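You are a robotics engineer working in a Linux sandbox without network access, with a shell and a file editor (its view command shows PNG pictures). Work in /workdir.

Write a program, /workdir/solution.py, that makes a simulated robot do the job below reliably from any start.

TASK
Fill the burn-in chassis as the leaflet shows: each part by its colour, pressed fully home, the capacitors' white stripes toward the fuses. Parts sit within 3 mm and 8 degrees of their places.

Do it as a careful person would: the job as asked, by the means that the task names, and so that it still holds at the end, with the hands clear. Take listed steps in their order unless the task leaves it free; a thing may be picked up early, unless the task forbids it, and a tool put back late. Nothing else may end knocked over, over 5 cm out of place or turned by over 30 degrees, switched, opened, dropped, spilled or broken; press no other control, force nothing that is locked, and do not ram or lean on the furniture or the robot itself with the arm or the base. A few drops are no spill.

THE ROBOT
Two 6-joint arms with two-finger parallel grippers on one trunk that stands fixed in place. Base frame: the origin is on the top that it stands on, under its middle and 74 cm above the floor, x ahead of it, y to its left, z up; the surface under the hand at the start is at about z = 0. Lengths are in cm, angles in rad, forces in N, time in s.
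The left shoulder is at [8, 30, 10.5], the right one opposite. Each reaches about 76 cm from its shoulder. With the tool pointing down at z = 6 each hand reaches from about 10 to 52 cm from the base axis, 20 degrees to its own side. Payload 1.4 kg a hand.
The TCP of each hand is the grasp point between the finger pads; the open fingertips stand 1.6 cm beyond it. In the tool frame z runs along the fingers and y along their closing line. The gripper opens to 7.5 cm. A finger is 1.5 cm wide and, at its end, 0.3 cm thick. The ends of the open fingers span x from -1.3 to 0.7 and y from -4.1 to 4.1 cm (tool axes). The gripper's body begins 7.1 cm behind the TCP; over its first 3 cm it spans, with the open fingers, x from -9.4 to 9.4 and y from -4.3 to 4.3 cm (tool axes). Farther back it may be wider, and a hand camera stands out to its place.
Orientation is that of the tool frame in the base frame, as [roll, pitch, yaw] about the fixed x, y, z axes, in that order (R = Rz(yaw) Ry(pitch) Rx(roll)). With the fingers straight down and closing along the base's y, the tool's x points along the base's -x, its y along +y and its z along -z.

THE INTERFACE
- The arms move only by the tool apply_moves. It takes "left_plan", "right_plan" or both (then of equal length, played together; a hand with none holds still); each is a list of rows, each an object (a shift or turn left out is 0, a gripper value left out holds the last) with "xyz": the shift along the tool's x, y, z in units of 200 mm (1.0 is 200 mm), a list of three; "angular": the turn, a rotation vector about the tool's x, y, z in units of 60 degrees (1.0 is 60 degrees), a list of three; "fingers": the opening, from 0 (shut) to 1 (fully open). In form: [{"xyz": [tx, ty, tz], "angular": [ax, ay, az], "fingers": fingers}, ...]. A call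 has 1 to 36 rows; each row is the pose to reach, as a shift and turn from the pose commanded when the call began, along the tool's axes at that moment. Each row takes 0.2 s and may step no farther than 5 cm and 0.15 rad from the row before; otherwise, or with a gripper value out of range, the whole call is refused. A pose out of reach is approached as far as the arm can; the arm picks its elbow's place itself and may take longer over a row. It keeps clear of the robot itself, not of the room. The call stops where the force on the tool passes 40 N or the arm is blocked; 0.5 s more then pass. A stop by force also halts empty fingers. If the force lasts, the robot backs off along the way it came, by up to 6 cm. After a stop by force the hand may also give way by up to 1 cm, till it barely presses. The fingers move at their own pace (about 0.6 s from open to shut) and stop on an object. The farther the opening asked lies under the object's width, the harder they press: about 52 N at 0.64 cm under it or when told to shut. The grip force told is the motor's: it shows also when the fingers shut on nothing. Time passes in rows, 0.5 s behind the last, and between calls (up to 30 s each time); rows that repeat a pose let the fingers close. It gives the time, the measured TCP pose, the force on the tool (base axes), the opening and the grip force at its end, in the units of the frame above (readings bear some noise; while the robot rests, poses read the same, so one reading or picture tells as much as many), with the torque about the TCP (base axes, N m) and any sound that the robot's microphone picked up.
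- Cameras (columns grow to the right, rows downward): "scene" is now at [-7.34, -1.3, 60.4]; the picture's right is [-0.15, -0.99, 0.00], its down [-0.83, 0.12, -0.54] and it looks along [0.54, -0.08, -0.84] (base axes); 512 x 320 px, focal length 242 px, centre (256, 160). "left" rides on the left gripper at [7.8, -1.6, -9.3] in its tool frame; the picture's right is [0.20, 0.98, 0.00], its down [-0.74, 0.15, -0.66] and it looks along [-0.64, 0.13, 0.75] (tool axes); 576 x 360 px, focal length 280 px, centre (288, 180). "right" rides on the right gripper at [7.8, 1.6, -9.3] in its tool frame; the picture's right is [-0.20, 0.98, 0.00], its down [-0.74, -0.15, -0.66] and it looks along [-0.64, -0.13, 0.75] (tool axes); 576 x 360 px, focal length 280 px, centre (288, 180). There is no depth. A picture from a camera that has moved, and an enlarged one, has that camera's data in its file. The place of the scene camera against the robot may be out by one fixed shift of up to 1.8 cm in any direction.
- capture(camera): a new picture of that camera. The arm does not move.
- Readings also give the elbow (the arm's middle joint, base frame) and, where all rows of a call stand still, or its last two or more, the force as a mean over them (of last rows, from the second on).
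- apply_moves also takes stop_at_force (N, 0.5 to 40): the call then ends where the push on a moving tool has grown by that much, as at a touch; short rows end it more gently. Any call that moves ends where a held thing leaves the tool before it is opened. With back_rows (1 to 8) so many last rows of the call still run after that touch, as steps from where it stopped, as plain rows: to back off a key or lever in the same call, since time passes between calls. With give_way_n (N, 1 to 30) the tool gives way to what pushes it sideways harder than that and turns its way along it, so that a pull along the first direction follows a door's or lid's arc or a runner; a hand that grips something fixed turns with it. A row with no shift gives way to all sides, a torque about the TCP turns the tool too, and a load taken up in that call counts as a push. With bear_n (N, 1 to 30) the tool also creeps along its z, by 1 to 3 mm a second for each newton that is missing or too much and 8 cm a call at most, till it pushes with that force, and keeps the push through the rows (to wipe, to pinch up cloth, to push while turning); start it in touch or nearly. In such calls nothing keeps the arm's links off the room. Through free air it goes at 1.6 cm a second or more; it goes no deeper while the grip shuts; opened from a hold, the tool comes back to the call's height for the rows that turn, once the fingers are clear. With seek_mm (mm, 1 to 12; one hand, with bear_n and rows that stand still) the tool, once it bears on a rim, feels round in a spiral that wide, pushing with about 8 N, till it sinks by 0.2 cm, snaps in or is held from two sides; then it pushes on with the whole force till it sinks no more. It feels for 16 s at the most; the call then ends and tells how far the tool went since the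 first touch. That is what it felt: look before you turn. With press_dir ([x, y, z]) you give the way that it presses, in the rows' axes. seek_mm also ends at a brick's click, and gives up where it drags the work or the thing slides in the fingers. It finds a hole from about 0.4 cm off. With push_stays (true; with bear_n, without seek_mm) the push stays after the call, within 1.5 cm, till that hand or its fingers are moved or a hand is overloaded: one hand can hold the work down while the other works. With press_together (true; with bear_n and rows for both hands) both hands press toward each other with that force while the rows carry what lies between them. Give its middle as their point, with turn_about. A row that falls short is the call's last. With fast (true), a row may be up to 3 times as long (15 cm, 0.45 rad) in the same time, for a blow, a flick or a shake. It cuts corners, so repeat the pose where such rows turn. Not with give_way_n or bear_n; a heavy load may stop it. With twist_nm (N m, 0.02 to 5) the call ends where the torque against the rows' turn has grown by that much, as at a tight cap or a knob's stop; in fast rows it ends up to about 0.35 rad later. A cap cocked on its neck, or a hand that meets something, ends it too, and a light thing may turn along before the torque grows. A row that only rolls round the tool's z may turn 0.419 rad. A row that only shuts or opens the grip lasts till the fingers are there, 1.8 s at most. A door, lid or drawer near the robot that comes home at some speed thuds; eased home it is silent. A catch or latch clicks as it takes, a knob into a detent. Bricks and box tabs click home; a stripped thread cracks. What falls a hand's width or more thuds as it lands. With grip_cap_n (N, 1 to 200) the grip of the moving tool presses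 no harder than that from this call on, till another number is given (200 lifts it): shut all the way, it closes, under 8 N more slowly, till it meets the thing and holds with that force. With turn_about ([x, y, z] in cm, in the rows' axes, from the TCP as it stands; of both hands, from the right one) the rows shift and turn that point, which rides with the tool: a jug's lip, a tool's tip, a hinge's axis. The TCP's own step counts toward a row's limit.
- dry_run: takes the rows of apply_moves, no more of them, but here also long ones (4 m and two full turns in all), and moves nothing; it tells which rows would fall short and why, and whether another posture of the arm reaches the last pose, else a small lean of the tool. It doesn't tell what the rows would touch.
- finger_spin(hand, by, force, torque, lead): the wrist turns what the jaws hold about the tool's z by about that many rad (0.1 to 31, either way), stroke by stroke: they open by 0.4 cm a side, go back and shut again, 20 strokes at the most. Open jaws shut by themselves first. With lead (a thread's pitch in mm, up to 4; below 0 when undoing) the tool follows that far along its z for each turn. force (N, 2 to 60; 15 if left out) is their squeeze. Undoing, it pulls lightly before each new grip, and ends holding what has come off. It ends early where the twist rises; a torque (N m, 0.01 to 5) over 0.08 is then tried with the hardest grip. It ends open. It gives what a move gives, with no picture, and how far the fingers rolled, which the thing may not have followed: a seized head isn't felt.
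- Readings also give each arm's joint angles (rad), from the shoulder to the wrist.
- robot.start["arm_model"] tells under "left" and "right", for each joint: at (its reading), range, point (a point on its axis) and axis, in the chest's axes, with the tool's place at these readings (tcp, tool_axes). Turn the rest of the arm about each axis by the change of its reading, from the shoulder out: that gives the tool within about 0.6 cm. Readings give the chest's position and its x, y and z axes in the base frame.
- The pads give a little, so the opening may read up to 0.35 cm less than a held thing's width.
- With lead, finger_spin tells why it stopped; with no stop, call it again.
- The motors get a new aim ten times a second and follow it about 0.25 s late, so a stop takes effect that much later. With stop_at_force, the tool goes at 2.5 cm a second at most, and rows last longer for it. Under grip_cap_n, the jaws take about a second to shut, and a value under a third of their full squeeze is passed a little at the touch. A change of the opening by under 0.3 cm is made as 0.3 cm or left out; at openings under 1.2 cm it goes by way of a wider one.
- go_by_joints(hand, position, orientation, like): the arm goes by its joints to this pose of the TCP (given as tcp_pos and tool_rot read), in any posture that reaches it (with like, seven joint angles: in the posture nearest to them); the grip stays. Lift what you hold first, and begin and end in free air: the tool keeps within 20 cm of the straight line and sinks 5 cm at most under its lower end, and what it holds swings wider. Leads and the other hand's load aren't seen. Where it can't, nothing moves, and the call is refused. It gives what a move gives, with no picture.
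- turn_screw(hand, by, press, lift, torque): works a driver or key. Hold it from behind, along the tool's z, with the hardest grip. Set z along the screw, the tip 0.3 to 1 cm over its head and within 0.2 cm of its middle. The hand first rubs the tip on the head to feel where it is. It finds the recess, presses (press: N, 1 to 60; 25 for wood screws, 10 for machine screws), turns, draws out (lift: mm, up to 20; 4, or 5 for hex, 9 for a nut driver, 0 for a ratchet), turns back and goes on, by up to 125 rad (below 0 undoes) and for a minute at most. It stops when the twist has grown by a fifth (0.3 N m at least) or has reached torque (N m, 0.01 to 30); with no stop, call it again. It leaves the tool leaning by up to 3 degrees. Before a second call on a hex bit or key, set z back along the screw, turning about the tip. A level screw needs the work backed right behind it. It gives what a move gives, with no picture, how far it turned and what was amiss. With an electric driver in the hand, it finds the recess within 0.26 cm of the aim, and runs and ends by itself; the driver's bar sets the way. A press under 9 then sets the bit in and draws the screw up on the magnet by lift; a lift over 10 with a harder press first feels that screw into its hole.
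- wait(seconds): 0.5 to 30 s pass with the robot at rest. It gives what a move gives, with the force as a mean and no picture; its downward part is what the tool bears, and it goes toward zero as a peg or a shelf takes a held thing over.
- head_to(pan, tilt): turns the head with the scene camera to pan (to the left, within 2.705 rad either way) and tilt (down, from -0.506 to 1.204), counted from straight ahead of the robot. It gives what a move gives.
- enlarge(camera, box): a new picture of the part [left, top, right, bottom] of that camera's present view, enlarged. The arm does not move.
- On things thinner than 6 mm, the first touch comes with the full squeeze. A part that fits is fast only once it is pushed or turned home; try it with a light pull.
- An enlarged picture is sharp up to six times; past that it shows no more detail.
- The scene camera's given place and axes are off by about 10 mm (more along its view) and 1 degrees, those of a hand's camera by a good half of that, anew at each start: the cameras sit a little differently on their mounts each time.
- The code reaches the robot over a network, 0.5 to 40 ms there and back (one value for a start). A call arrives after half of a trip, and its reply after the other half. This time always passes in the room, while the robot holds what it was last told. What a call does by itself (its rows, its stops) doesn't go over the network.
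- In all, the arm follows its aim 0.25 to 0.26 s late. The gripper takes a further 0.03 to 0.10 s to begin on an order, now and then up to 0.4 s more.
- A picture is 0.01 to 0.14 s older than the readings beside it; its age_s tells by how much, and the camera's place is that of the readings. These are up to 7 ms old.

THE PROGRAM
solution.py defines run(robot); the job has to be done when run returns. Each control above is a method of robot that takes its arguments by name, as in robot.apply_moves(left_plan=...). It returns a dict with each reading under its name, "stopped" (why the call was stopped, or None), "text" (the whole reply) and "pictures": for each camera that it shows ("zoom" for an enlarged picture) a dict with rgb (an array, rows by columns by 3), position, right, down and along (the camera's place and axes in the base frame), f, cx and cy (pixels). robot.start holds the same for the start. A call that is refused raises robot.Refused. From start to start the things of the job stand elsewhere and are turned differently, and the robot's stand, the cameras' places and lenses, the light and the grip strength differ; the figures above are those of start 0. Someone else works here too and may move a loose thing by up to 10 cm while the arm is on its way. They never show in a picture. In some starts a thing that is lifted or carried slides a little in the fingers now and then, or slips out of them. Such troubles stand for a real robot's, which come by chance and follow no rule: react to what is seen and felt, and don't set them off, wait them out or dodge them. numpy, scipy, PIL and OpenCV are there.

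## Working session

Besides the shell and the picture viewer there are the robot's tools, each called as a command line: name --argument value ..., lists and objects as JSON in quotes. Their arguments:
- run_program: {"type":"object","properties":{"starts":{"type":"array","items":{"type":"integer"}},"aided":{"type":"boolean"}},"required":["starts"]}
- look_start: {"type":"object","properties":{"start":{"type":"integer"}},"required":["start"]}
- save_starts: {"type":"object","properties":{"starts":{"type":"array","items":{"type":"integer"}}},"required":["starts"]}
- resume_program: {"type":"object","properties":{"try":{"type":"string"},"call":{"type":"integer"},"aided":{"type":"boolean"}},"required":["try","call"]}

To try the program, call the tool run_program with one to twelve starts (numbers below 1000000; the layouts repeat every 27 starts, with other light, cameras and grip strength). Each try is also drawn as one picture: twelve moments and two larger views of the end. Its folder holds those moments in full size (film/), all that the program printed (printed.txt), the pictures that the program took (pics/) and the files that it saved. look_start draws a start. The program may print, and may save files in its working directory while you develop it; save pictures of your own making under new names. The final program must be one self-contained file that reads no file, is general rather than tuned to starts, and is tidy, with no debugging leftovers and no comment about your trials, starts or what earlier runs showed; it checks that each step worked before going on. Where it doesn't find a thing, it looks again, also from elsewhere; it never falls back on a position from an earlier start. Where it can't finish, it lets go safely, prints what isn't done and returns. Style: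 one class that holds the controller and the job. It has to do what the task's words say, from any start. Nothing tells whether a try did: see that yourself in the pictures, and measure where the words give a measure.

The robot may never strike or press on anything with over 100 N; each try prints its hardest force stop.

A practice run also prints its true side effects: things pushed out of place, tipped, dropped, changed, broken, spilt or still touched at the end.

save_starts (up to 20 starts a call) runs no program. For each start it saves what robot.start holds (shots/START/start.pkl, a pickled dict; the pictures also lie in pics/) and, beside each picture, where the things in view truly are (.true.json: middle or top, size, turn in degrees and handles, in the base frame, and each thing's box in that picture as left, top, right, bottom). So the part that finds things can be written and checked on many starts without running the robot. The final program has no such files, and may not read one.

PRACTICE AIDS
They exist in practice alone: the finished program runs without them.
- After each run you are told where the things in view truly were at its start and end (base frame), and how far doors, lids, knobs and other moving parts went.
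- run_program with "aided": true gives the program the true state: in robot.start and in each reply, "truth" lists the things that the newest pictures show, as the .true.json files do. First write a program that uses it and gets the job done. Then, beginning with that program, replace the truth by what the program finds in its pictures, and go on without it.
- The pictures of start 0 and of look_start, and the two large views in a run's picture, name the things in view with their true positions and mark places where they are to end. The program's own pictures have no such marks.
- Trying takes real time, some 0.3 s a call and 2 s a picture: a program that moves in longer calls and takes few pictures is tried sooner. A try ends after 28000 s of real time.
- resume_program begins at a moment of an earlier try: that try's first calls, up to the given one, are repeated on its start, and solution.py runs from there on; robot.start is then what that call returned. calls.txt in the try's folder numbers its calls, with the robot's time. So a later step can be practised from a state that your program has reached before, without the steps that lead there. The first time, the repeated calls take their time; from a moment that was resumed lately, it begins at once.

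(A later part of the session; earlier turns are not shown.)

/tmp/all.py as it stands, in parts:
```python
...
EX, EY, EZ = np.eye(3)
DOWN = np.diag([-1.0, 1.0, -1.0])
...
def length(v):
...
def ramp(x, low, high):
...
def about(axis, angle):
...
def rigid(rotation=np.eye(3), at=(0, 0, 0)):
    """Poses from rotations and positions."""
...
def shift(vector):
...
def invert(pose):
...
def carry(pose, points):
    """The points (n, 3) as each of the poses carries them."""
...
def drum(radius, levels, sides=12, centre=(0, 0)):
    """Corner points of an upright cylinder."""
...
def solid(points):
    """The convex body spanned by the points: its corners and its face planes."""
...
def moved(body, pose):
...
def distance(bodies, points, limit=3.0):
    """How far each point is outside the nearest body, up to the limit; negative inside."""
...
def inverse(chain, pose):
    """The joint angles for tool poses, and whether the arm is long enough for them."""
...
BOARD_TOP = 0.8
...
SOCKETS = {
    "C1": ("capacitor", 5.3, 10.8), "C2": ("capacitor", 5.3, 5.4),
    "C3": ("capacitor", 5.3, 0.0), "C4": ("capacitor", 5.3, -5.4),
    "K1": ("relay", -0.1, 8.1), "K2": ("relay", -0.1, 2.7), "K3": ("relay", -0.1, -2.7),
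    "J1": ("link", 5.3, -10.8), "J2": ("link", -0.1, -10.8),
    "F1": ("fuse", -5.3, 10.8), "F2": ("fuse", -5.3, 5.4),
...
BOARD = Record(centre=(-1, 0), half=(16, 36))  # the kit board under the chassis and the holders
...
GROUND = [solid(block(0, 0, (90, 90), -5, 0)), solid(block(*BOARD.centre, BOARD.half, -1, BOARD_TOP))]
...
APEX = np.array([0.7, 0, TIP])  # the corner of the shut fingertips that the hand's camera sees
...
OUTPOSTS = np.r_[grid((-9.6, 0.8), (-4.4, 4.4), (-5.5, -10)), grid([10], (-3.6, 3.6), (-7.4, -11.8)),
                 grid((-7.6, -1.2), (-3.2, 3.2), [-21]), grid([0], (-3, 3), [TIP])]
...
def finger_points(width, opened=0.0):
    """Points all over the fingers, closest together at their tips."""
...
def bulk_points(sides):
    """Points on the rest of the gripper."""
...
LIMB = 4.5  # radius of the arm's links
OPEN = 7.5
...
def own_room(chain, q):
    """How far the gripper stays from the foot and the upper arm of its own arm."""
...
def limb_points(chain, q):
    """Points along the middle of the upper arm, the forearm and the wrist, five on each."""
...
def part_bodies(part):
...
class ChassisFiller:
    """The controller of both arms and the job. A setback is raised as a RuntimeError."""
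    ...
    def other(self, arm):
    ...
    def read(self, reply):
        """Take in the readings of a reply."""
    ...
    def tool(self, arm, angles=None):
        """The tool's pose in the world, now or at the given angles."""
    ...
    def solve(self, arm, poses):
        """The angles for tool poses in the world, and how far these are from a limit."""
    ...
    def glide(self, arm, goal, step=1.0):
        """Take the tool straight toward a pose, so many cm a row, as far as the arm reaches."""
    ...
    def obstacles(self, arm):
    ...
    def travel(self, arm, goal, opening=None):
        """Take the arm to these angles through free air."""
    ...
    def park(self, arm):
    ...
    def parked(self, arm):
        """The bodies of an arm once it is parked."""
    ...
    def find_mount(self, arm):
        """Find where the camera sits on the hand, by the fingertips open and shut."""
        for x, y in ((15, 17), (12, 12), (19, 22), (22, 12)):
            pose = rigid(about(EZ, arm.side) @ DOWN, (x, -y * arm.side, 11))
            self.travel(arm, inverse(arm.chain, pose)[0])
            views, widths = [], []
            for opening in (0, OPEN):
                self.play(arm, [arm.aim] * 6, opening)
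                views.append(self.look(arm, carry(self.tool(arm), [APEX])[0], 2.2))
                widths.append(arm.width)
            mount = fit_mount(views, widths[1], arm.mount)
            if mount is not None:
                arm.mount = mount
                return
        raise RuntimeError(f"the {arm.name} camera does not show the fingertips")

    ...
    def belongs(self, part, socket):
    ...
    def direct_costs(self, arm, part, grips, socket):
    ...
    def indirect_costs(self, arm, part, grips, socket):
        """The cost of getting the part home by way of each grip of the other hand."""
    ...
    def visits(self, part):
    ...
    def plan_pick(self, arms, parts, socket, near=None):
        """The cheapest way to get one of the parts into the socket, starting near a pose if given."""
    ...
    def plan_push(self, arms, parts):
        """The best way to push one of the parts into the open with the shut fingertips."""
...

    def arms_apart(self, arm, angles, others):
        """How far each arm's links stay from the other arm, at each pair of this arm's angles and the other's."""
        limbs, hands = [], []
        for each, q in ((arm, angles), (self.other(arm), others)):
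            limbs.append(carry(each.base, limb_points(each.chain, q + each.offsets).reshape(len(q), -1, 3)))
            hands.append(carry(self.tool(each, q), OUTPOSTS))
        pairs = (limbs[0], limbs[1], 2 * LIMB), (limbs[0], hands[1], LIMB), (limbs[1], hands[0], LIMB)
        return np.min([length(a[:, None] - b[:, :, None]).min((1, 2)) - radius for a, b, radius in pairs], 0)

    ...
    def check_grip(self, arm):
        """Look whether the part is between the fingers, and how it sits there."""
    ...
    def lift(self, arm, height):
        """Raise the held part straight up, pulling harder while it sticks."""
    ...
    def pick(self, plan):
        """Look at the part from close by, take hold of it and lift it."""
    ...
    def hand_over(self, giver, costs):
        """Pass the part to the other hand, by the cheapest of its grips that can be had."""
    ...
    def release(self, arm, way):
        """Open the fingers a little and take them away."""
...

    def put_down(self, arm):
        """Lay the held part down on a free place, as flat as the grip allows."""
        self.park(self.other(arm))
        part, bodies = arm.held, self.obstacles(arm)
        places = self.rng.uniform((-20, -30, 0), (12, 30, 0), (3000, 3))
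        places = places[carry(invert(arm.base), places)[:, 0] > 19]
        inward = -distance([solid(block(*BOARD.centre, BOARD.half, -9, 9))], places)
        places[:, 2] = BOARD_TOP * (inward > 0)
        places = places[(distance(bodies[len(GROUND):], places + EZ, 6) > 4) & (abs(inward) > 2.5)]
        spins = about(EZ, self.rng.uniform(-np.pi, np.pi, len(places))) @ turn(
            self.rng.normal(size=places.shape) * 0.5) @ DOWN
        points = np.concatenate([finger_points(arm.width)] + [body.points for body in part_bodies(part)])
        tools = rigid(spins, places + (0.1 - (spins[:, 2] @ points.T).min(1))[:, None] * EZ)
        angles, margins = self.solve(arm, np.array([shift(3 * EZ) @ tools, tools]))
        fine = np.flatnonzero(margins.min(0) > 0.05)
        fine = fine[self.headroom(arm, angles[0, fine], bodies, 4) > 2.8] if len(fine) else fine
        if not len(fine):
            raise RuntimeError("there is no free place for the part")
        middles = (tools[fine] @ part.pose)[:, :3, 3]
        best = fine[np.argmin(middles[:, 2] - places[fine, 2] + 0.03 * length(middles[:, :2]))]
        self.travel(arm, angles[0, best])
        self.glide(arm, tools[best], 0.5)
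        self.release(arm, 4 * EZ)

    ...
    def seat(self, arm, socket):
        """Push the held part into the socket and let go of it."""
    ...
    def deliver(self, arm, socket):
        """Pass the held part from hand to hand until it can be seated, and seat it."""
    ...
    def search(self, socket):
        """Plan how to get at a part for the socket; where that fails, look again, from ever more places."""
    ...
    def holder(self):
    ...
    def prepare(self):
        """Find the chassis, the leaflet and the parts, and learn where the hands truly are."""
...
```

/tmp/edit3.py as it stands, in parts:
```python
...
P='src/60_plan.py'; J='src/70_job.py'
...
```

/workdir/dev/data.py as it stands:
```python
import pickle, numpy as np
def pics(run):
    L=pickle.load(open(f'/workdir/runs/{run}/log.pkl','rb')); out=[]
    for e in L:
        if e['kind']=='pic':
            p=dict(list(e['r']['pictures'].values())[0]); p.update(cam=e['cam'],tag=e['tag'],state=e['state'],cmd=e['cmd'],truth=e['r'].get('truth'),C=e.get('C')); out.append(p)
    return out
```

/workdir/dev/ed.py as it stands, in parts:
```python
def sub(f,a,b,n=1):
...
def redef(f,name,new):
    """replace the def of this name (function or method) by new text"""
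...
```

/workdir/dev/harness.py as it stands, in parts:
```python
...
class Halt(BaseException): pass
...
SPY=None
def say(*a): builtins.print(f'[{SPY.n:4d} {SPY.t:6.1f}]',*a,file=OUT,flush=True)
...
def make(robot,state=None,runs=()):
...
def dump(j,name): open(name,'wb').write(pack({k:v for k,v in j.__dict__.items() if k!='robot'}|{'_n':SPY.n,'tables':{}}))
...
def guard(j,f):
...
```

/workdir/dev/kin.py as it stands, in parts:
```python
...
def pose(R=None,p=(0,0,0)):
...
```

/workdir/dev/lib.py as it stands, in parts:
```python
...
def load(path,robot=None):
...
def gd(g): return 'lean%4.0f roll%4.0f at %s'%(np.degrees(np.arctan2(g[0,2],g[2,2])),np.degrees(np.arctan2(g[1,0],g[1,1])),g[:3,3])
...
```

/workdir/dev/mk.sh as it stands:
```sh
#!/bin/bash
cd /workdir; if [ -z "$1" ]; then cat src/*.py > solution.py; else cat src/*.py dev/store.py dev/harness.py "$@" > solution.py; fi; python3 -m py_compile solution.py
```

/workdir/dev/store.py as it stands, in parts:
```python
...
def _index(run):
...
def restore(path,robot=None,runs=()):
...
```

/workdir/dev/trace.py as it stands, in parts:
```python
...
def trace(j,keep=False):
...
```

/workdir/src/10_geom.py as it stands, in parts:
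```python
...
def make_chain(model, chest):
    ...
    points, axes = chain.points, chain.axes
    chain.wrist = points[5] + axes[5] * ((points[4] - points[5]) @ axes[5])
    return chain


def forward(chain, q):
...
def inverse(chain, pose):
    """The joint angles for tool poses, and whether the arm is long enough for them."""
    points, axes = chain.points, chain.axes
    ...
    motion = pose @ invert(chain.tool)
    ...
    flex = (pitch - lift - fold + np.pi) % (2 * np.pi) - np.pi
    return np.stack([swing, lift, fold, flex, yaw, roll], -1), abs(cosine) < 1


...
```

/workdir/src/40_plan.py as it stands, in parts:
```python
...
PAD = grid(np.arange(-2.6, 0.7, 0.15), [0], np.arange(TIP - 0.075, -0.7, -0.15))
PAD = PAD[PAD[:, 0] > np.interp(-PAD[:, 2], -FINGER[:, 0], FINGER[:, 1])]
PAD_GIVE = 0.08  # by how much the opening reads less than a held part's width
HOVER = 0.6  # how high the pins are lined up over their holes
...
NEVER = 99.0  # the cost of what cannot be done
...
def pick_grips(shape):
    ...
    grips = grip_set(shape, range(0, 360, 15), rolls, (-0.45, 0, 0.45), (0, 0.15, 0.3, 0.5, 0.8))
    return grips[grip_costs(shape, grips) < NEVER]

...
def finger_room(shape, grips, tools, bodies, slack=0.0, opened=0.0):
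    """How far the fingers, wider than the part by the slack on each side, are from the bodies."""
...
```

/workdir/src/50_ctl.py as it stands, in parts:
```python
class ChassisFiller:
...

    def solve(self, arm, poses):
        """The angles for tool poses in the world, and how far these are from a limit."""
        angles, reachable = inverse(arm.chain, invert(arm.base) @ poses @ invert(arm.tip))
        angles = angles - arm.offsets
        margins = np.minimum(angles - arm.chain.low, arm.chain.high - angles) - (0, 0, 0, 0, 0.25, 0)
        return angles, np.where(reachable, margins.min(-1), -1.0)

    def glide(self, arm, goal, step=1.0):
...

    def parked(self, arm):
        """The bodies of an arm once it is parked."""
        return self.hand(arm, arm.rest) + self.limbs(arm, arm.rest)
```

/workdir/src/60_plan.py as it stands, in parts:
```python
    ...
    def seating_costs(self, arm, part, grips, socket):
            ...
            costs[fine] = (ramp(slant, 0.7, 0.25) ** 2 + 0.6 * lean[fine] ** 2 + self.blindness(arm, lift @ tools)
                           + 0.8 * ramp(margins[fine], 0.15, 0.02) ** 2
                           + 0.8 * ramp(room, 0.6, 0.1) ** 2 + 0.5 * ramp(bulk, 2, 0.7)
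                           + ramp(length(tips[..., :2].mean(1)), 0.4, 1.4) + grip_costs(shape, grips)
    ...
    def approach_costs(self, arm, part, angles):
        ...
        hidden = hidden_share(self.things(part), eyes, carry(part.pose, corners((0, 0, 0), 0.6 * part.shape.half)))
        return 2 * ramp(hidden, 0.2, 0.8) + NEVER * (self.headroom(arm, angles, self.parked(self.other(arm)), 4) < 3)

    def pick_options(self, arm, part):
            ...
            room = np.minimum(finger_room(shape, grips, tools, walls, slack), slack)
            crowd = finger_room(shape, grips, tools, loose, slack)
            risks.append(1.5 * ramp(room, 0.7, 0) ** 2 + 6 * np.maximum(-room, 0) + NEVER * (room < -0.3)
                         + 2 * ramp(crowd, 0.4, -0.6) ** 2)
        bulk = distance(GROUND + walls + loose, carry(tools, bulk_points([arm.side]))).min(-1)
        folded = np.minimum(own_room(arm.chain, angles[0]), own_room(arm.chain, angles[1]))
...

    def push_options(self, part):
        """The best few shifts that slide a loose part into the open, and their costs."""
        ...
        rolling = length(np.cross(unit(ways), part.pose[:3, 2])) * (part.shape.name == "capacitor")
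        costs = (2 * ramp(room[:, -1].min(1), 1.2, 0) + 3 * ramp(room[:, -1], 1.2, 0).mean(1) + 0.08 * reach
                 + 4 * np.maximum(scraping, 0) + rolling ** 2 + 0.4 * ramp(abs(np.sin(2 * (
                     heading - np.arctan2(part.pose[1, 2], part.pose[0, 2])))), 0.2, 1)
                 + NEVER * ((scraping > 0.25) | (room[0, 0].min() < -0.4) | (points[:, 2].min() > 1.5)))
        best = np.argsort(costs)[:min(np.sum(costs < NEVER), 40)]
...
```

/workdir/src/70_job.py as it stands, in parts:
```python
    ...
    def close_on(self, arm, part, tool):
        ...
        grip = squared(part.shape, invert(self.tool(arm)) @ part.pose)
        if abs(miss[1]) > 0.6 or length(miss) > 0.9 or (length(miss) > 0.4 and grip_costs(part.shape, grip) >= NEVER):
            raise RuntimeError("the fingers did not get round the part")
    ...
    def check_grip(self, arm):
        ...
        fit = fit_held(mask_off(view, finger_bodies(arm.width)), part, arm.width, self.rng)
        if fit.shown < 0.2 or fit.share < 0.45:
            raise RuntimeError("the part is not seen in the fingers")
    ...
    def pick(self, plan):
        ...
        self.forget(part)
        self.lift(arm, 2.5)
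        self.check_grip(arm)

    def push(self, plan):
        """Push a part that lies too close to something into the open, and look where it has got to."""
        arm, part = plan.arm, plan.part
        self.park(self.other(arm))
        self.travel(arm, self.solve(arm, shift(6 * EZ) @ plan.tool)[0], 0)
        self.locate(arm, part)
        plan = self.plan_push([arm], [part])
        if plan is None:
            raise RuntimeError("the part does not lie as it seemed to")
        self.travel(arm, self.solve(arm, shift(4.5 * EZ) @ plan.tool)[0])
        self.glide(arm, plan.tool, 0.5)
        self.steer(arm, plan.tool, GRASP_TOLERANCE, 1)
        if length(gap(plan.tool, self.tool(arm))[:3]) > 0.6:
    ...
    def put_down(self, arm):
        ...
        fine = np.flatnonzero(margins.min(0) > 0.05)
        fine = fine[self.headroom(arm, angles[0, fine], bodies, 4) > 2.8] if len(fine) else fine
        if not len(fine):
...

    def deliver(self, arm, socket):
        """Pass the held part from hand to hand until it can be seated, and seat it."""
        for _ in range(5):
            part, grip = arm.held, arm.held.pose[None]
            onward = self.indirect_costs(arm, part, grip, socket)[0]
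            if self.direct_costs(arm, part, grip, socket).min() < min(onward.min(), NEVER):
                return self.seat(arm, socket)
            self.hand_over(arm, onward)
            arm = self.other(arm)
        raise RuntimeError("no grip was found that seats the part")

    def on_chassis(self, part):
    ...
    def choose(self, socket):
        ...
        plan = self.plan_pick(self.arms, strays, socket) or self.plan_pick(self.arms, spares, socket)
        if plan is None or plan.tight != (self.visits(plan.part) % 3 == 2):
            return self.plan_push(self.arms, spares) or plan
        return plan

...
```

```bash
cd /workdir; cat dev/ed.py; grep -n "inverse(" src/*.py | cut -c1-150; cat > /tmp/e1.py <<'E'
exec(open('/workdir/dev/ed.py').read())
# reach margin
sub('10_geom','"""The joint angles for tool poses, and whether the arm is long enough for them."""','"""The joint angles for tool poses, and how much farther the arm could reach."""')
sub('10_geom','''    return np.stack([swing, lift, fold, flex, yaw, roll], -1), abs(cosine) < 1''','''    return np.stack([swing, lift, fold, flex, yaw, roll], -1), abs(upper) + abs(fore) - abs(goal)''')
sub('10_geom','''    chain.wrist = points[5] + axes[5] * ((points[4] - points[5]) @ axes[5])
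''','''    chain.wrist = points[5] + axes[5] * ((points[4] - points[5]) @ axes[5])
    straight = inverse(chain, shift(100 * EX) @ chain.tool)[0][2]
    chain.low[2] = max(chain.low[2], straight + 0.2)
''')
redef('50_ctl','solve','''    def solve(self, arm, poses):
        """The angles for tool poses in the world, and how far these are from a limit."""
        angles, spare = inverse(arm.chain, invert(arm.base) @ poses @ invert(arm.tip))
        angles = angles - arm.offsets
        margins = np.minimum(angles - arm.chain.low, arm.chain.high - angles) - (0, 0, 0, 0, 0.25, 0)
        return angles, np.minimum(margins.min(-1), spare / 19)
''')
# headroom split
redef('50_ctl','headroom','''    def room_among(self, arm, angles, bodies, width):
        """How far the arm, with what it holds, is from the bodies at each of these angles."""
        points = [finger_points(width), bulk_points([arm.side])]
        points += [body.points for body in part_bodies(arm.held)] if arm.held else []
        hand = distance(bodies, carry(self.tool(arm, angles), np.concatenate(points)), 6.0).min(-1)
        limbs = limb_points(arm.chain, angles + arm.offsets)[:, 1:].reshape(len(angles), -1, 3)
        return np.minimum(hand, distance(bodies, carry(arm.base, limbs), 6.0 + LIMB).min(-1) - LIMB)

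    def headroom(self, arm, angles, bodies, width=OPEN):
        """How far the arm is from the bodies, and its hand from the arm itself, at each of these angles."""
        return np.minimum(self.room_among(arm, angles, bodies, width), own_room(arm.chain, angles))
''')
redef('50_ctl','parked','''    def parked(self, arm):
        """The bodies of an arm once it is parked."""
        foot = moved(solid(drum(7.5, (0, 20), centre=arm.chain.points[0, :2])), arm.base)
        return self.hand(arm, arm.rest) + self.limbs(arm, arm.rest) + [foot]
''')
sub('60_plan','''        return 2 * ramp(hidden, 0.2, 0.8) + NEVER * (self.headroom(arm, angles, self.parked(self.other(arm)), 4) < 3)''',
'''        room = self.room_among(arm, angles, self.parked(self.other(arm)), 4)
        return 2 * ramp(hidden, 0.2, 0.8) + NEVER * (room < 3)''')
# pad area
redef('40_plan','grip_costs','''def pad_areas(shape, grips):
    """The area on which each pad holds the part."""
    points = abs(carry(invert(grips), PAD))
    held = (points < shape.half - 0.08).all(-1)
    if shape.name == "capacitor":
        held &= length(points[..., :2]) < 0.45
    return held.sum(-1) * 0.15 ** 2


def grip_costs(shape, grips):
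    """How unsure the grips are."""
    area = pad_areas(shape, grips)
    return 0.9 * ramp(area, 2.0, FIRM_AREA) ** 2 + 1.5 * ramp(area, FIRM_AREA, LEAST_AREA) + NEVER * (area < LEAST_AREA)
''')
s=open('/workdir/src/40_plan.py').read().replace('return grips[grip_costs(shape, grips) < NEVER]','return grips[pad_areas(shape, grips) > FIRM_AREA]')
s=s.replace('PAD_GIVE = 0.08','FIRM_AREA = 0.55  # the least area of a pad on a part that is planned for\nLEAST_AREA = 0.2  # and the least that will do\nPAD_GIVE = 0.08')
open('/workdir/src/40_plan.py','w').write(s)
sub('70_job','''        if abs(miss[1]) > 0.6 or length(miss) > 0.9 or (length(miss) > 0.4 and grip_costs(part.shape, grip) >= NEVER):''',
'''        if abs(miss[1]) > 0.6 or length(miss) > 1.0 or pad_areas(part.shape, grip) < LEAST_AREA:''')
sub('70_job','''        if fit.shown < 0.2 or fit.share < 0.45:''','''        if fit.share < 0.45 or fit.shown < (0.08 if fit.share > 0.8 else 0.2):''')
sub('70_job','''        self.lift(arm, 2.5)
        self.check_grip(arm)

    def push''','''        self.lift(arm, 2.5)
        self.check_grip(arm)
        if pad_areas(part.shape, arm.held.pose) < LEAST_AREA:
            self.glide(arm, plan.tool, 0.5)
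            self.release(arm, -4 * plan.tool[:3, 2])
            raise RuntimeError("the grip on the part is too weak")

    def push''')
# seating costs: steeper near the limits
sub('60_plan','''                           + 0.8 * ramp(margins[fine], 0.15, 0.02) ** 2
                           + 0.8 * ramp(room, 0.6, 0.1) ** 2 + 0.5 * ramp(bulk, 2, 0.7)''',
'''                           + 2 * ramp(margins[fine], 0.15, 0.04) ** 2
                           + 1.5 * ramp(room, 0.6, 0.15) ** 3 + 0.5 * ramp(bulk, 2, 0.7)''')
redef('70_job','deliver','''    def deliver(self, arm, socket):
        """Pass the held part from hand to hand until it can be seated, ever less choosily, and seat it."""
        for passes in range(5):
            part, grip = arm.held, arm.held.pose[None]
            onward = self.indirect_costs(arm, part, grip, socket)[0]
            if self.direct_costs(arm, part, grip, socket).min() < min(onward.min() + 0.7 * passes, NEVER):
                return self.seat(arm, socket)
            self.hand_over(arm, onward + max(passes + part.tries - 1, 0) * self.rng.random(len(onward)))
            arm = self.other(arm)
        raise RuntimeError("no grip was found that seats the part")
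''')
sub('70_job','''        if plan is None or plan.tight != (self.visits(plan.part) % 3 == 2):
            return self.plan_push(self.arms, spares) or plan
        return plan''','''        if plan is None:
            return self.plan_push(self.arms, spares)
        if plan.tight != (self.visits(plan.part) % 3 == 2):
            return self.plan_push(self.arms, [plan.part]) or plan
        return plan''')
# push: end within reach
sub('60_plan','''        costs = (2 * ramp(room[:, -1].min(1), 1.2, 0) + 3 * ramp(room[:, -1], 1.2, 0).mean(1) + 0.08 * reach
                 + 4 * np.maximum(scraping, 0) + rolling ** 2 + 0.4 * ramp(abs(np.sin(2 * (
                     heading - np.arctan2(part.pose[1, 2], part.pose[0, 2])))), 0.2, 1)
                 + NEVER''','''        askew = abs(np.sin(2 * (heading - np.arctan2(part.pose[1, 2], part.pose[0, 2]))))
        costs = (2 * ramp(room[:, -1].min(1), 1.2, 0) + 3 * ramp(room[:, -1], 1.2, 0).mean(1) + 0.08 * reach
                 + 4 * np.maximum(scraping, 0) + rolling ** 2 + 0.4 * ramp(askew, 0.2, 1)
                 + 6 * np.min([self.remoteness(arm, part.pose[:3, 3] + ways) for arm in self.arms], 0)
                 + NEVER''')
sub('60_plan','''    def push_options(self, part):''','''    def remoteness(self, arm, places):
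        """How far each place on the table is outside the range in which the arm works well, from 0 to 1."""
        radius = length((carry(invert(arm.base), places) - arm.chain.points[0])[:, :2])
        return ramp(radius, 42, 54) + ramp(radius, 25, 15)

    def push_options(self, part):''')
# ground per slack
sub('60_plan','''            crowd = finger_room(shape, grips, tools, loose, slack)
            risks.append(1.5 * ramp(room, 0.7, 0) ** 2 + 6 * np.maximum(-room, 0) + NEVER * (room < -0.3)
                         + 2 * ramp(crowd, 0.4, -0.6) ** 2)''','''            crowd = finger_room(shape, grips, tools, loose, slack)
            grounded = finger_room(shape, grips, tools, GROUND, slack, 0.25) < -0.06
            risks.append(1.5 * ramp(room, 0.7, 0) ** 2 + 6 * np.maximum(-room, 0) + NEVER * (room < -0.3)
                         + 2 * ramp(crowd, 0.4, -0.6) ** 2 + grounded)''')
E
python3 /tmp/e1.py && dev/mk.sh && echo ok
```

```text
def sub(f,a,b,n=1):
    f='/workdir/'+f; s=open(f).read(); assert a in s,(f,a); open(f,'w').write(s.replace(a,b,n))
def redef(f,name,new):
    """replace the def of this name (function or method) by new text"""
    import re
    f='/workdir/'+f; s=open(f).read(); m=re.search(r'^( *)def '+name+r'\(',s,re.M); assert m,(f,name)
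    ind=len(m.group(1)); e=re.compile(r'\n+(?= {0,%d}\S)'%ind).search(s,m.end()); end=e.start() if e else len(s.rstrip('\n'))
    open(f,'w').write(s[:m.start()]+new.strip('\n')+s[end:])
src/10_geom.py:161:def inverse(chain, pose):
src/50_ctl.py:20:            arm.rest = inverse(arm.chain, PARKING[arm.name])[0]
src/50_ctl.py:44:            arm.q = inverse(arm.chain, rigid(spin, reply[arm.name + "_tcp_pos"]))[0]
src/50_ctl.py:111:        angles, reachable = inverse(arm.chain, invert(arm.base) @ poses @ invert(arm.tip))
src/55_cal.py:67:            self.travel(arm, inverse(arm.chain, pose)[0])Traceback (most recent call last):
  File "/tmp/e1.py", line 3, in <module>
    sub('10_geom','"""The joint angles for tool poses, and whether the arm is long enough for them."""','"""The joint angles for tool poses, and how much farther the arm could reach."""')
    ~~~^^^^^^^^^^^^^^^^^^^^^^^^^^^^^^^^^^^^^^^^^^^^^^^^^^^^^^^^^^^^^^^^^^^^^^^^^^^^^^^^^^^^^^^^^^^^^^^^^^^^^^^^^^^^^^^^^^^^^^^^^^^^^^^^^^^^^^^^^^^^^^^^^^^^^^^^^^^^^^^^^^^^^^^^^^^^^^^^^^^^
  File "<string>", line 2, in sub
FileNotFoundError: [Errno 2] No such file or directory: '/workdir/10_geom'
```

```bash
cd /workdir; sed -i "s#f='/workdir/'+f;#f='/workdir/'+(f if '/' in f else 'src/'+f+'.py');#" dev/ed.py; python3 /tmp/e1.py && dev/mk.sh && echo ok; cat > /tmp/t.py <<'E'
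exec(open('/workdir/dev/lib.py').read())
j=restore('035_start37/end.pkl')
for a in j.arms: print(a.chain.low,a.chain.high,inverse(a.chain, shift(100 * EX) @ a.chain.tool), a.chain.points[0])
E
python3 /tmp/t.py
```

```text
ok
[-3.01 -1.98 -1.29 -2.92 -1.54 -2.05] [2.59 1.62 1.72 0.15 1.54 2.07] (array([ 0.01,  0.95, -1.09,  0.14, -0.  ,  0.01]), np.float64(-87.08108412057155)) [ 6.   30.    6.41]
[-2.59 -1.99 -1.25 -2.96 -1.54 -2.07] [3.01 1.61 1.77 0.11 1.54 2.04] (array([-0.01,  0.93, -1.04,  0.11,  0.  , -0.01]), np.float64(-87.42998775531373)) [  6.   -30.     6.41]
```

```bash
cd /workdir; cat > /tmp/e2.py <<'E'
exec(open('/workdir/dev/ed.py').read())
redef('70_job','put_down','''    def put_down(self, arm):
        """Lay the held part down on a free place."""
        self.park(self.other(arm))
        tool = self.plan_rest(arm)
        self.travel(arm, self.solve(arm, shift(3 * EZ) @ tool)[0])
        self.glide(arm, tool, 0.5)
        self.release(arm, 4 * EZ)
''')
sub('60_plan','''    def arms_apart(self''','''    def plan_rest(self, arm):
        """The pose of the tool that lays its part on the kit board, in the open and as flat as the grip allows."""
        part, bodies = arm.held, self.obstacles(arm)[len(GROUND):]
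        places = np.r_[BOARD.centre, BOARD_TOP] + self.rng.uniform(-1, 1, (6000, 3)) * np.r_[np.subtract(BOARD.half, 3), 0]
        places = places[distance(bodies, places + EZ) > 2.5]
        yaw, lean = self.rng.uniform((-np.pi, -1), (np.pi, 1), (len(places), 2)).T
        spins = about(EZ, yaw) @ about(EY, lean) @ DOWN
        points = np.concatenate([finger_points(arm.width), OUTPOSTS] + [body.points for body in part_bodies(part)])
        tools = rigid(spins, places - spins @ part.pose[:3, 3] * (1, 1, 0))
        tools[:, 2, 3] += 0.1 - (spins[:, 2] @ points.T).min(1)
        angles, margins = self.solve(arm, np.array([tools, shift(3 * EZ) @ tools]))
        poses = tools @ part.pose
        rolling = abs(poses[:, 1, 2]) * (part.shape.name == "capacitor")  # toward the board's near edge
        room = self.headroom(arm, angles[0], bodies, arm.width + 1)
        costs = (2 * poses[:, 2, 3] + 0.03 * length(places) + 3 * ramp(room, 3, 0.8) ** 2 + rolling
                 + 3 * self.remoteness(arm, places) + NEVER * ((margins.min(0) < 0.05) | (room < 0.8)))
        if costs.min() >= NEVER:
            raise RuntimeError("there is no free place for the part")
        return tools[costs.argmin()]

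    def arms_apart(self''')
E
python3 /tmp/e2.py; grep -h "PUT" runs/035_*/out.txt /dev/null -H | cut -c1-80; cat > /tmp/t.py <<'E'
exec(open('/workdir/dev/lib.py').read())
import re,subprocess
for l in subprocess.getoutput('grep PUT /workdir/runs/035_*/out.txt').split('\n'):
    run,n=re.search(r'runs/(\S+)/out.txt:\[ *(\d+)',l).groups()
    j=restore(f'{run}/s{n}.pkl'); a=j.holder(); t=time.time()
    try:
        T=j.plan_rest(a); P=T@a.held.pose; print(run,n,a.name,a.held.shape.name,gd(a.held.pose),'->',P[:3,3],P[:3,2],'tool z',T[:3,2],'%.1fs'%(time.time()-t))
    except RuntimeError as e: print(run,n,e)
E
python3 /tmp/t.py
```

```text
runs/035_start28/out.txt:[ 484  703.6] PUT left
runs/035_start28/out.txt:[1034 1457.3] PUT right
runs/035_start29/out.txt:[1236 1753.8] PUT right
runs/035_start31/out.txt:[ 705 1016.8] PUT right
runs/035_start31/out.txt:[1296 1805.0] PUT left
runs/035_start34/out.txt:[ 922 1219.0] PUT left
runs/035_start36/out.txt:[1062 1502.3] PUT left
runs/035_start50/out.txt:[1142 1643.7] PUT left
runs/035_start50/out.txt:[1143 1645.5] PUT left
runs/035_start50/out.txt:[1144 1647.5] PUT left
runs/035_start50/out.txt:[1145 1649.5] PUT left
runs/035_start52/out.txt:[ 543  773.5] PUT left
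runs/035_start52/out.txt:[1139 1496.6] PUT right
035_start28 484 left capacitor lean  32 roll -60 at [ 1.06 -0.02  2.12] -> [-13.61  10.12   3.13] [ 0.64  0.39 -0.66] tool z [ 0.25  0.15 -0.96] 0.1s
035_start28 1034 right link lean  90 roll 180 at [0.29 0.01 1.13] -> [-12.69 -32.27   1.57] [-0.83 -0.56 -0.06] tool z [ 0.05  0.04 -1.  ] 0.0s
035_start29 1236 right fuse lean  -3 roll  90 at [-0.52  0.01  2.36] -> [-13.43  -2.69   3.17] [ 0.57  0.58 -0.58] tool z [ 0.56  0.55 -0.62] 0.0s
035_start31 705 right relay lean -77 roll   0 at [-0.55  0.02  1.61] -> [-13.75  -3.98   2.23] [0.9  0.43 0.02] tool z [ 0.22  0.1  -0.97] 0.0s
035_start31 1296 left fuse lean -36 roll -90 at [-0.91 -0.01  1.5 ] -> [-13.74  11.62   2.5 ] [ 0.92 -0.36 -0.15] tool z [ 0.66 -0.26 -0.71] 0.0s
035_start34 922 left fuse lean   4 roll -90 at [0.69 0.04 0.63] -> [-13.33   7.19   3.24] [ 0.05  0.03 -1.  ] tool z [-0.01 -0.01 -1.  ] 0.1s
035_start36 1062 left fuse lean -90 roll   0 at [ 0.75 -0.    0.96] -> [-0.04 32.17  1.53] [0.52 0.84 0.17] tool z [ 0.08  0.14 -0.99] 0.1s
035_start50 1142 left fuse lean  51 roll-180 at [ 0.56 -0.06  1.33] -> [-3.44 32.33  1.65] [-0.79 -0.54 -0.29] tool z [-0.32 -0.22 -0.92] 0.1s
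035_start50 1143 left fuse lean  51 roll-180 at [ 0.56 -0.06  1.33] -> [ 0.29 32.8   1.66] [-0.64 -0.71 -0.3 ] tool z [-0.25 -0.27 -0.93] 0.1s
035_start50 1144 left fuse lean  51 roll-180 at [ 0.56 -0.06  1.33] -> [ 7.75 32.63  1.7 ] [ 0.08 -0.94 -0.33] tool z [ 0.03 -0.34 -0.94] 0.0s
035_start50 1145 left fuse lean  51 roll-180 at [ 0.56 -0.06  1.33] -> [ 1.29 32.88  1.71] [-0.47 -0.87 -0.14] tool z [-0.25 -0.46 -0.85] 0.0s
035_start52 543 left relay lean-151 roll -90 at [0.76 0.01 1.89] -> [-13.36   6.27   2.43] [0.01 0.01 1.  ] tool z [ 0.4   0.25 -0.88] 0.1s
035_start52 1139 right fuse lean  13 roll  90 at [-0.37 -0.01  1.31] -> [-13.92   7.21   3.36] [ 0.19 -0.04 -0.98] tool z [-0.03  0.01 -1.  ] 0.1s
```

```bash
cd /workdir; cat runs/035_start43/out.txt | head -20 | cut -c1-200; cat > /tmp/t.py <<'E'
exec(open('/workdir/dev/lib.py').read())
ix=_index('035_start43'); ns=sorted(ix)
fs=[(n,ix[n]) for n in ns]
print([(n,f.split('/')[-1]) for n,f in fs[-14:]])
ims=[cv2.resize(cv2.imread(f),(432,270)) for n,f in fs[-8:]]
cv2.imwrite('/tmp/a.png',np.vstack([np.hstack(ims[:4]),np.hstack(ims[4:])]))
E
python3 /tmp/t.py
```

```text
[  30    9.9] survey 13
[  72   87.6] ** Setback: the right camera does not show the fingertips
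[  73   92.6] ** Not done: C1, C2, C3, C4, K1, K2, K3, J1, J2, F1, F2, F3, F4
[  73   92.6] cpu 8
[(39, '043_left.png'), (41, '046_left.png'), (43, '048_left.png'), (46, '052_left.png'), (48, '055_left.png'), (50, '057_left.png'), (55, '064_zoom.png'), (57, '066_zoom.png'), (60, '070_zoom.png'), (62, '072_zoom.png'), (65, '076_zoom.png'), (67, '078_zoom.png'), (70, '082_zoom.png'), (72, '084_zoom.png')]
```

View /tmp/a.png

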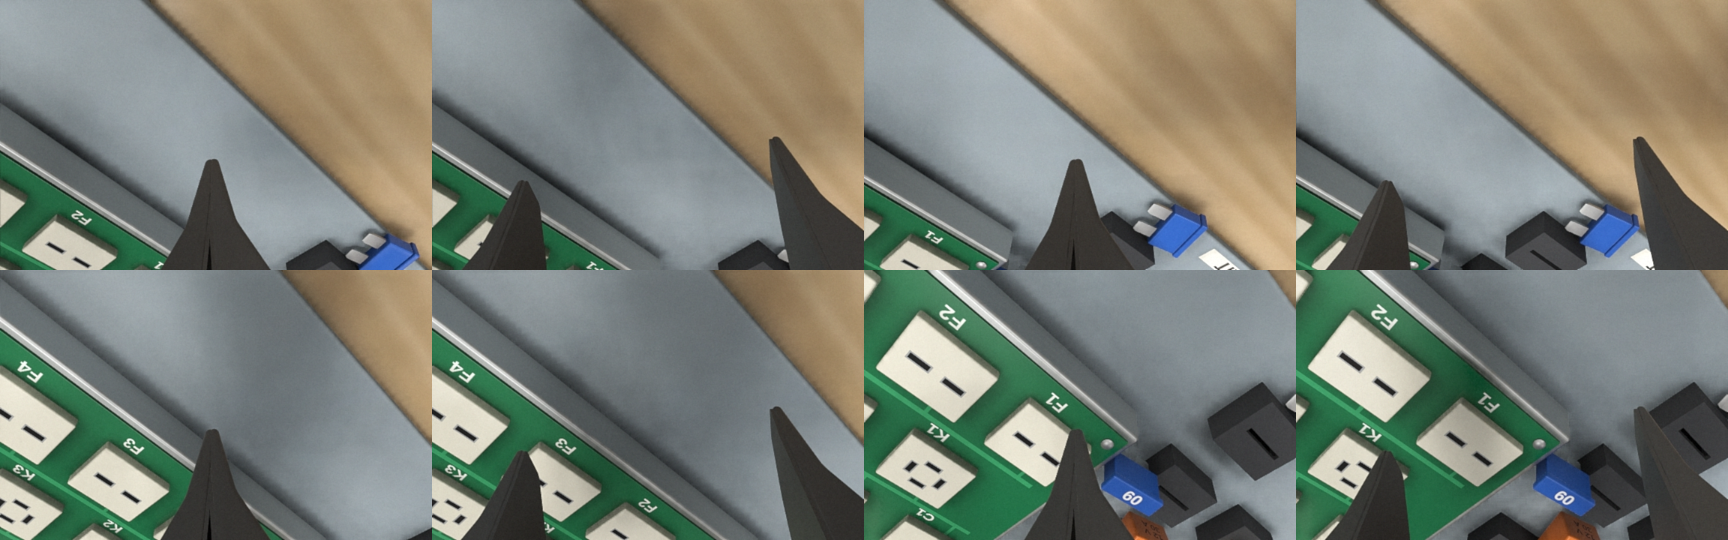

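```bash
cd /workdir; cat > /tmp/e3.py <<'E'
exec(open('/workdir/dev/ed.py').read())
sub('55_cal','''        for x, y in ((15, 17), (12, 12), (19, 22), (22, 12)):
            pose = rigid(about(EZ, arm.side) @ DOWN, (x, -y * arm.side, 11))
            self.travel(arm, inverse(arm.chain, pose)[0])
''','''        x, y, yaw = self.rng.uniform((10, 8, 0), (24, 24, 1.6), (150, 3)).T
        tools = arm.base @ rigid(about(EZ, arm.side * yaw) @ DOWN, np.c_[x, -arm.side * y, np.full(len(x), 11)])
        angles, margins = self.solve(arm, tools)
        camera, bodies = arm.mount[:3, 3], self.obstacles(arm)
        sight = APEX + np.outer((-4, 0, 4), EY) - camera
        behind = carry(tools, np.concatenate([camera + far * sight for far in np.linspace(1, 2, 8)]))
        plain = distance(bodies[len(GROUND):], behind, 4).min(1)
        merits = plain + np.minimum(self.headroom(arm, angles, bodies), 4) * 2 + 10 * np.minimum(margins, 0.15)
        for i in np.argsort(-merits)[:8]:
            self.travel(arm, angles[i])
''')
E
python3 /tmp/e3.py; cat > /tmp/t.py <<'E'
exec(open('/workdir/dev/lib.py').read())
class Stop(Exception): pass
for s in (43,28,29,52):
  j=restore(f'035_start{s}/end.pkl')
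  for a in j.arms: a.angles=a.rest; a.held=None; a.width=7.5
  for a in j.arms:
    def tr(arm,q):
        L=sys._getframe(1).f_locals; o=np.argsort(-L['merits'])[:4]
        print(s,arm.name,[(np.r_[L['x'][i],L['y'][i],L['yaw'][i],L['plain'][i],L['merits'][i]].round(1).tolist()) for i in o]); raise Stop
    j.travel=tr
    try: j.find_mount(a)
    except Stop: pass
E
python3 /tmp/t.py
```

```text
43 left [[13.2, 13.7, 0.1, 4.0, 13.5], [20.7, 23.0, 1.6, 4.0, 13.5], [23.4, 23.5, 1.4, 4.0, 13.5], [22.2, 20.5, 1.5, 4.0, 13.5]]
43 right [[12.1, 14.1, 0.1, 3.4, 12.9], [11.7, 9.6, 0.5, 2.5, 12.0], [15.6, 14.9, 0.1, 1.9, 11.4], [16.9, 13.3, 0.1, 1.6, 11.1]]
28 left [[13.9, 14.7, 0.0, 3.9, 13.4], [20.9, 21.7, 1.6, 3.9, 13.4], [12.3, 8.7, 0.7, 4.0, 12.9], [14.9, 13.3, 0.1, 3.2, 12.7]]
28 right [[16.8, 14.9, 0.1, 4.0, 12.2], [16.0, 12.9, 0.1, 2.6, 12.1], [11.0, 11.2, 0.3, 2.2, 11.7], [10.9, 14.4, 0.1, 2.2, 11.7]]
29 left [[12.7, 12.8, 0.3, 4.0, 13.5], [12.8, 16.0, 0.1, 4.0, 13.5], [10.3, 13.2, 0.4, 4.0, 12.5], [12.8, 11.7, 0.1, 4.0, 12.4]]
29 right [[10.7, 12.6, 0.1, 4.0, 13.5], [16.5, 10.2, 0.2, 4.0, 13.1], [11.6, 11.3, 0.1, 4.0, 12.4], [19.8, 10.1, 0.0, 2.8, 12.3]]
52 left [[10.1, 13.6, 0.3, 2.9, 11.7], [10.6, 15.1, 0.1, 2.8, 10.9], [11.6, 15.1, 0.3, 3.8, 10.7], [12.7, 14.4, 0.3, 2.1, 10.6]]
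52 right [[11.3, 13.7, 0.1, 4.0, 13.5], [11.1, 14.0, 0.1, 4.0, 13.5], [12.7, 12.3, 0.3, 2.9, 12.4], [10.7, 13.3, 0.4, 4.0, 12.4]]
```

```bash
cd /workdir; ls shots | tr '\n' ' '; python3 - <<'E'
import json,glob,numpy as np
for s in range(27):
    T={}
    for f in glob.glob(f'shots/{s}/**/*.true.json',recursive=True):
        d=json.load(open(f)); d=d if isinstance(d,list) else d.get('things',d)
        for t in d: T[(t['name'],tuple(t['centre']))]=t
    ch=[t for t in T.values() if 'chassis' in t['name']][0]; o=np.array(ch['centre'])*[1,1,0]
    print(s,'; '.join('%s %s y%s sz%s'%(t['name'].split()[0][:3],(np.array(t['centre'])-o).round(1).tolist(),t.get('yaw'),t.get('size')) for t in T.values() if 'fuse' in t['name'] and t['centre'][2]>1.45).replace(', ',','))
E
```

```text
0 1 10 11 12 13 14 15 16 17 18 19 2 20 21 22 23 24 25 26 27 28 29 3 4 5 6 7 8 9 0 yel [-7.0,-19.0,3.1] y-90.0 sz[3.1,1.1,3.4]; blu [-5.5,15.8,2.0] y-179.0 sz[3.1,1.1,3.4]
1 yel [-7.0,-19.0,3.1] y-90.0 sz[3.1,1.1,3.4]; blu [-7.0,19.0,3.1] y-90.0 sz[3.1,1.1,3.4]
2 yel [-7.0,-19.0,3.1] y-90.0 sz[3.1,1.1,3.4]; blu [-7.0,19.0,3.1] y-90.0 sz[3.1,1.1,3.4]
3 yel [-7.0,-19.0,3.1] y-90.0 sz[3.1,1.1,3.4]; blu [-7.0,19.0,3.1] y-90.0 sz[3.1,1.1,3.4]; yel [-7.0,25.5,3.1] y-90.0 sz[3.1,1.1,3.4]; blu [-12.5,19.0,3.1] y-90.0 sz[3.1,1.1,3.4]
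4 yel [-7.0,-19.0,3.1] y-90.0 sz[3.1,1.1,3.4]; blu [-7.0,19.0,3.1] y-90.0 sz[3.1,1.1,3.4]
5 yel [-7.0,-19.0,3.1] y-90.0 sz[3.1,1.1,3.4]; blu [-7.0,19.0,3.1] y-90.0 sz[3.1,1.1,3.4]
6 yel [-7.0,-19.0,3.1] y-90.0 sz[3.1,1.1,3.4]
7 yel [-7.0,-19.0,3.1] y-90.0 sz[3.1,1.1,3.4]; blu [-7.0,19.0,3.1] y-90.0 sz[3.1,1.1,3.4]; yel [-8.5,26.8,3.2] y0.0 sz[3.1,1.1,3.4]
8 yel [-7.0,-19.0,3.1] y-90.0 sz[3.1,1.1,3.4]
9 yel [-7.0,-19.0,3.1] y-90.0 sz[3.1,1.1,3.4]; blu [-8.8,20.3,3.2] y0.0 sz[3.1,1.1,3.4]
10 yel [-7.0,-19.0,3.1] y-90.0 sz[3.1,1.1,3.4]; blu [-5.1,21.8,2.2] y-13.0 sz[3.1,1.1,3.4]
11 yel [-7.0,-19.0,3.1] y-90.0 sz[3.1,1.1,3.4]
12 yel [-7.0,-19.0,3.1] y-90.0 sz[3.1,1.1,3.4]
13 yel [-7.0,-19.0,3.1] y-90.0 sz[3.1,1.1,3.4]; blu [-7.0,19.0,3.1] y-90.0 sz[3.1,1.1,3.4]
14 yel [-7.0,-19.0,3.1] y-90.0 sz[3.1,1.1,3.4]; blu [-7.0,19.0,3.1] y-90.0 sz[3.1,1.1,3.4]
15 yel [-7.0,-19.0,3.1] y-90.0 sz[3.1,1.1,3.4]; blu [-7.0,19.0,3.1] y-90.0 sz[3.1,1.1,3.4]Traceback (most recent call last):
  File "<stdin>", line 7, in <module>
IndexError: list index out of range
```

```bash
cd /workdir; python3 - <<'E'
import json,glob,numpy as np
for s in range(16,27):
    T={}
    for f in glob.glob(f'shots/{s}/**/*.true.json',recursive=True):
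        d=json.load(open(f)); d=d if isinstance(d,list) else d.get('things',d)
        for t in d: T[(t['name'],tuple(t['centre']))]=t
    o=np.array({16:(32.5,-21,0),23:(32.5,-21,0),25:(32.5,-11,0),20:(37.5,-6,0),18:(37.5,-11,0),21:(37.5,-11,0),26:(37.5,-11,0)}.get(s,(37.5,-16,0)))
    print(s,'; '.join('%s %s y%s'%(t['name'].split()[0][:3],(np.array(t['centre'])-o).round(1).tolist(),t.get('yaw')) for t in T.values() if 'fuse' in t['name'] and t['centre'][2]>1.45 and t['centre'][2]!=3.1).replace(', ',','))
E
cat > dev/e14.py <<'E'


def run(robot):
    j=make(robot); trace(j)
    def go():
        j.prepare()
        spots=np.array([(-5.5,15.8,2.0),(-8.5,26.8,3.2),(-8.8,20.3,3.2),(-5.1,21.8,2.2)]+EXTRA)
        T=[np.array(t['centre'])-j._org for t in robot.start['truth']+SPY.truth if 'fuse' in t['name']]
        spots=[s for s in spots if min(length(s-t) for t in T)<0.2]
        say('spots',spots)
        part=min((p for p in j.loose if p.shape.name=='fuse'),key=lambda p:length(p.pose[:3,3]-spots[0]))
        socket=next(s for s in SOCKETS if j.belongs(part,s))
        plan=j.plan_pick(j.arms,[part],socket); pp=j.plan_push(j.arms,[part])
        say('plans',plan and (plan.cost,plan.tight),pp and pp.cost)
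        def lift(arm,h): dump(j,'lift.pkl'); say('LIFT'); raise Halt()
        j.lift=lift; j.__dict__.pop('lift'); ChassisFiller.lift=lambda s,a,h:lift(a,h)
        j.pick(plan)
    guard(j,go)
EXTRA=[]
E
```

```text
16 
17 
18 
19 
20 
21 
22 
23 blu [-6.0,21.4,2.4] y0.0
24 blu [-7.1,22.3,2.0] y-1.0
25 
26 
```

```bash
cd /workdir; sed -i 's/^EXTRA=.*/EXTRA=[(-6.0,21.4,2.4),(-7.1,22.3,2.0)]/' dev/e14.py; dev/mk.sh dev/trace.py dev/e14.py
```

```text
(no output)
```

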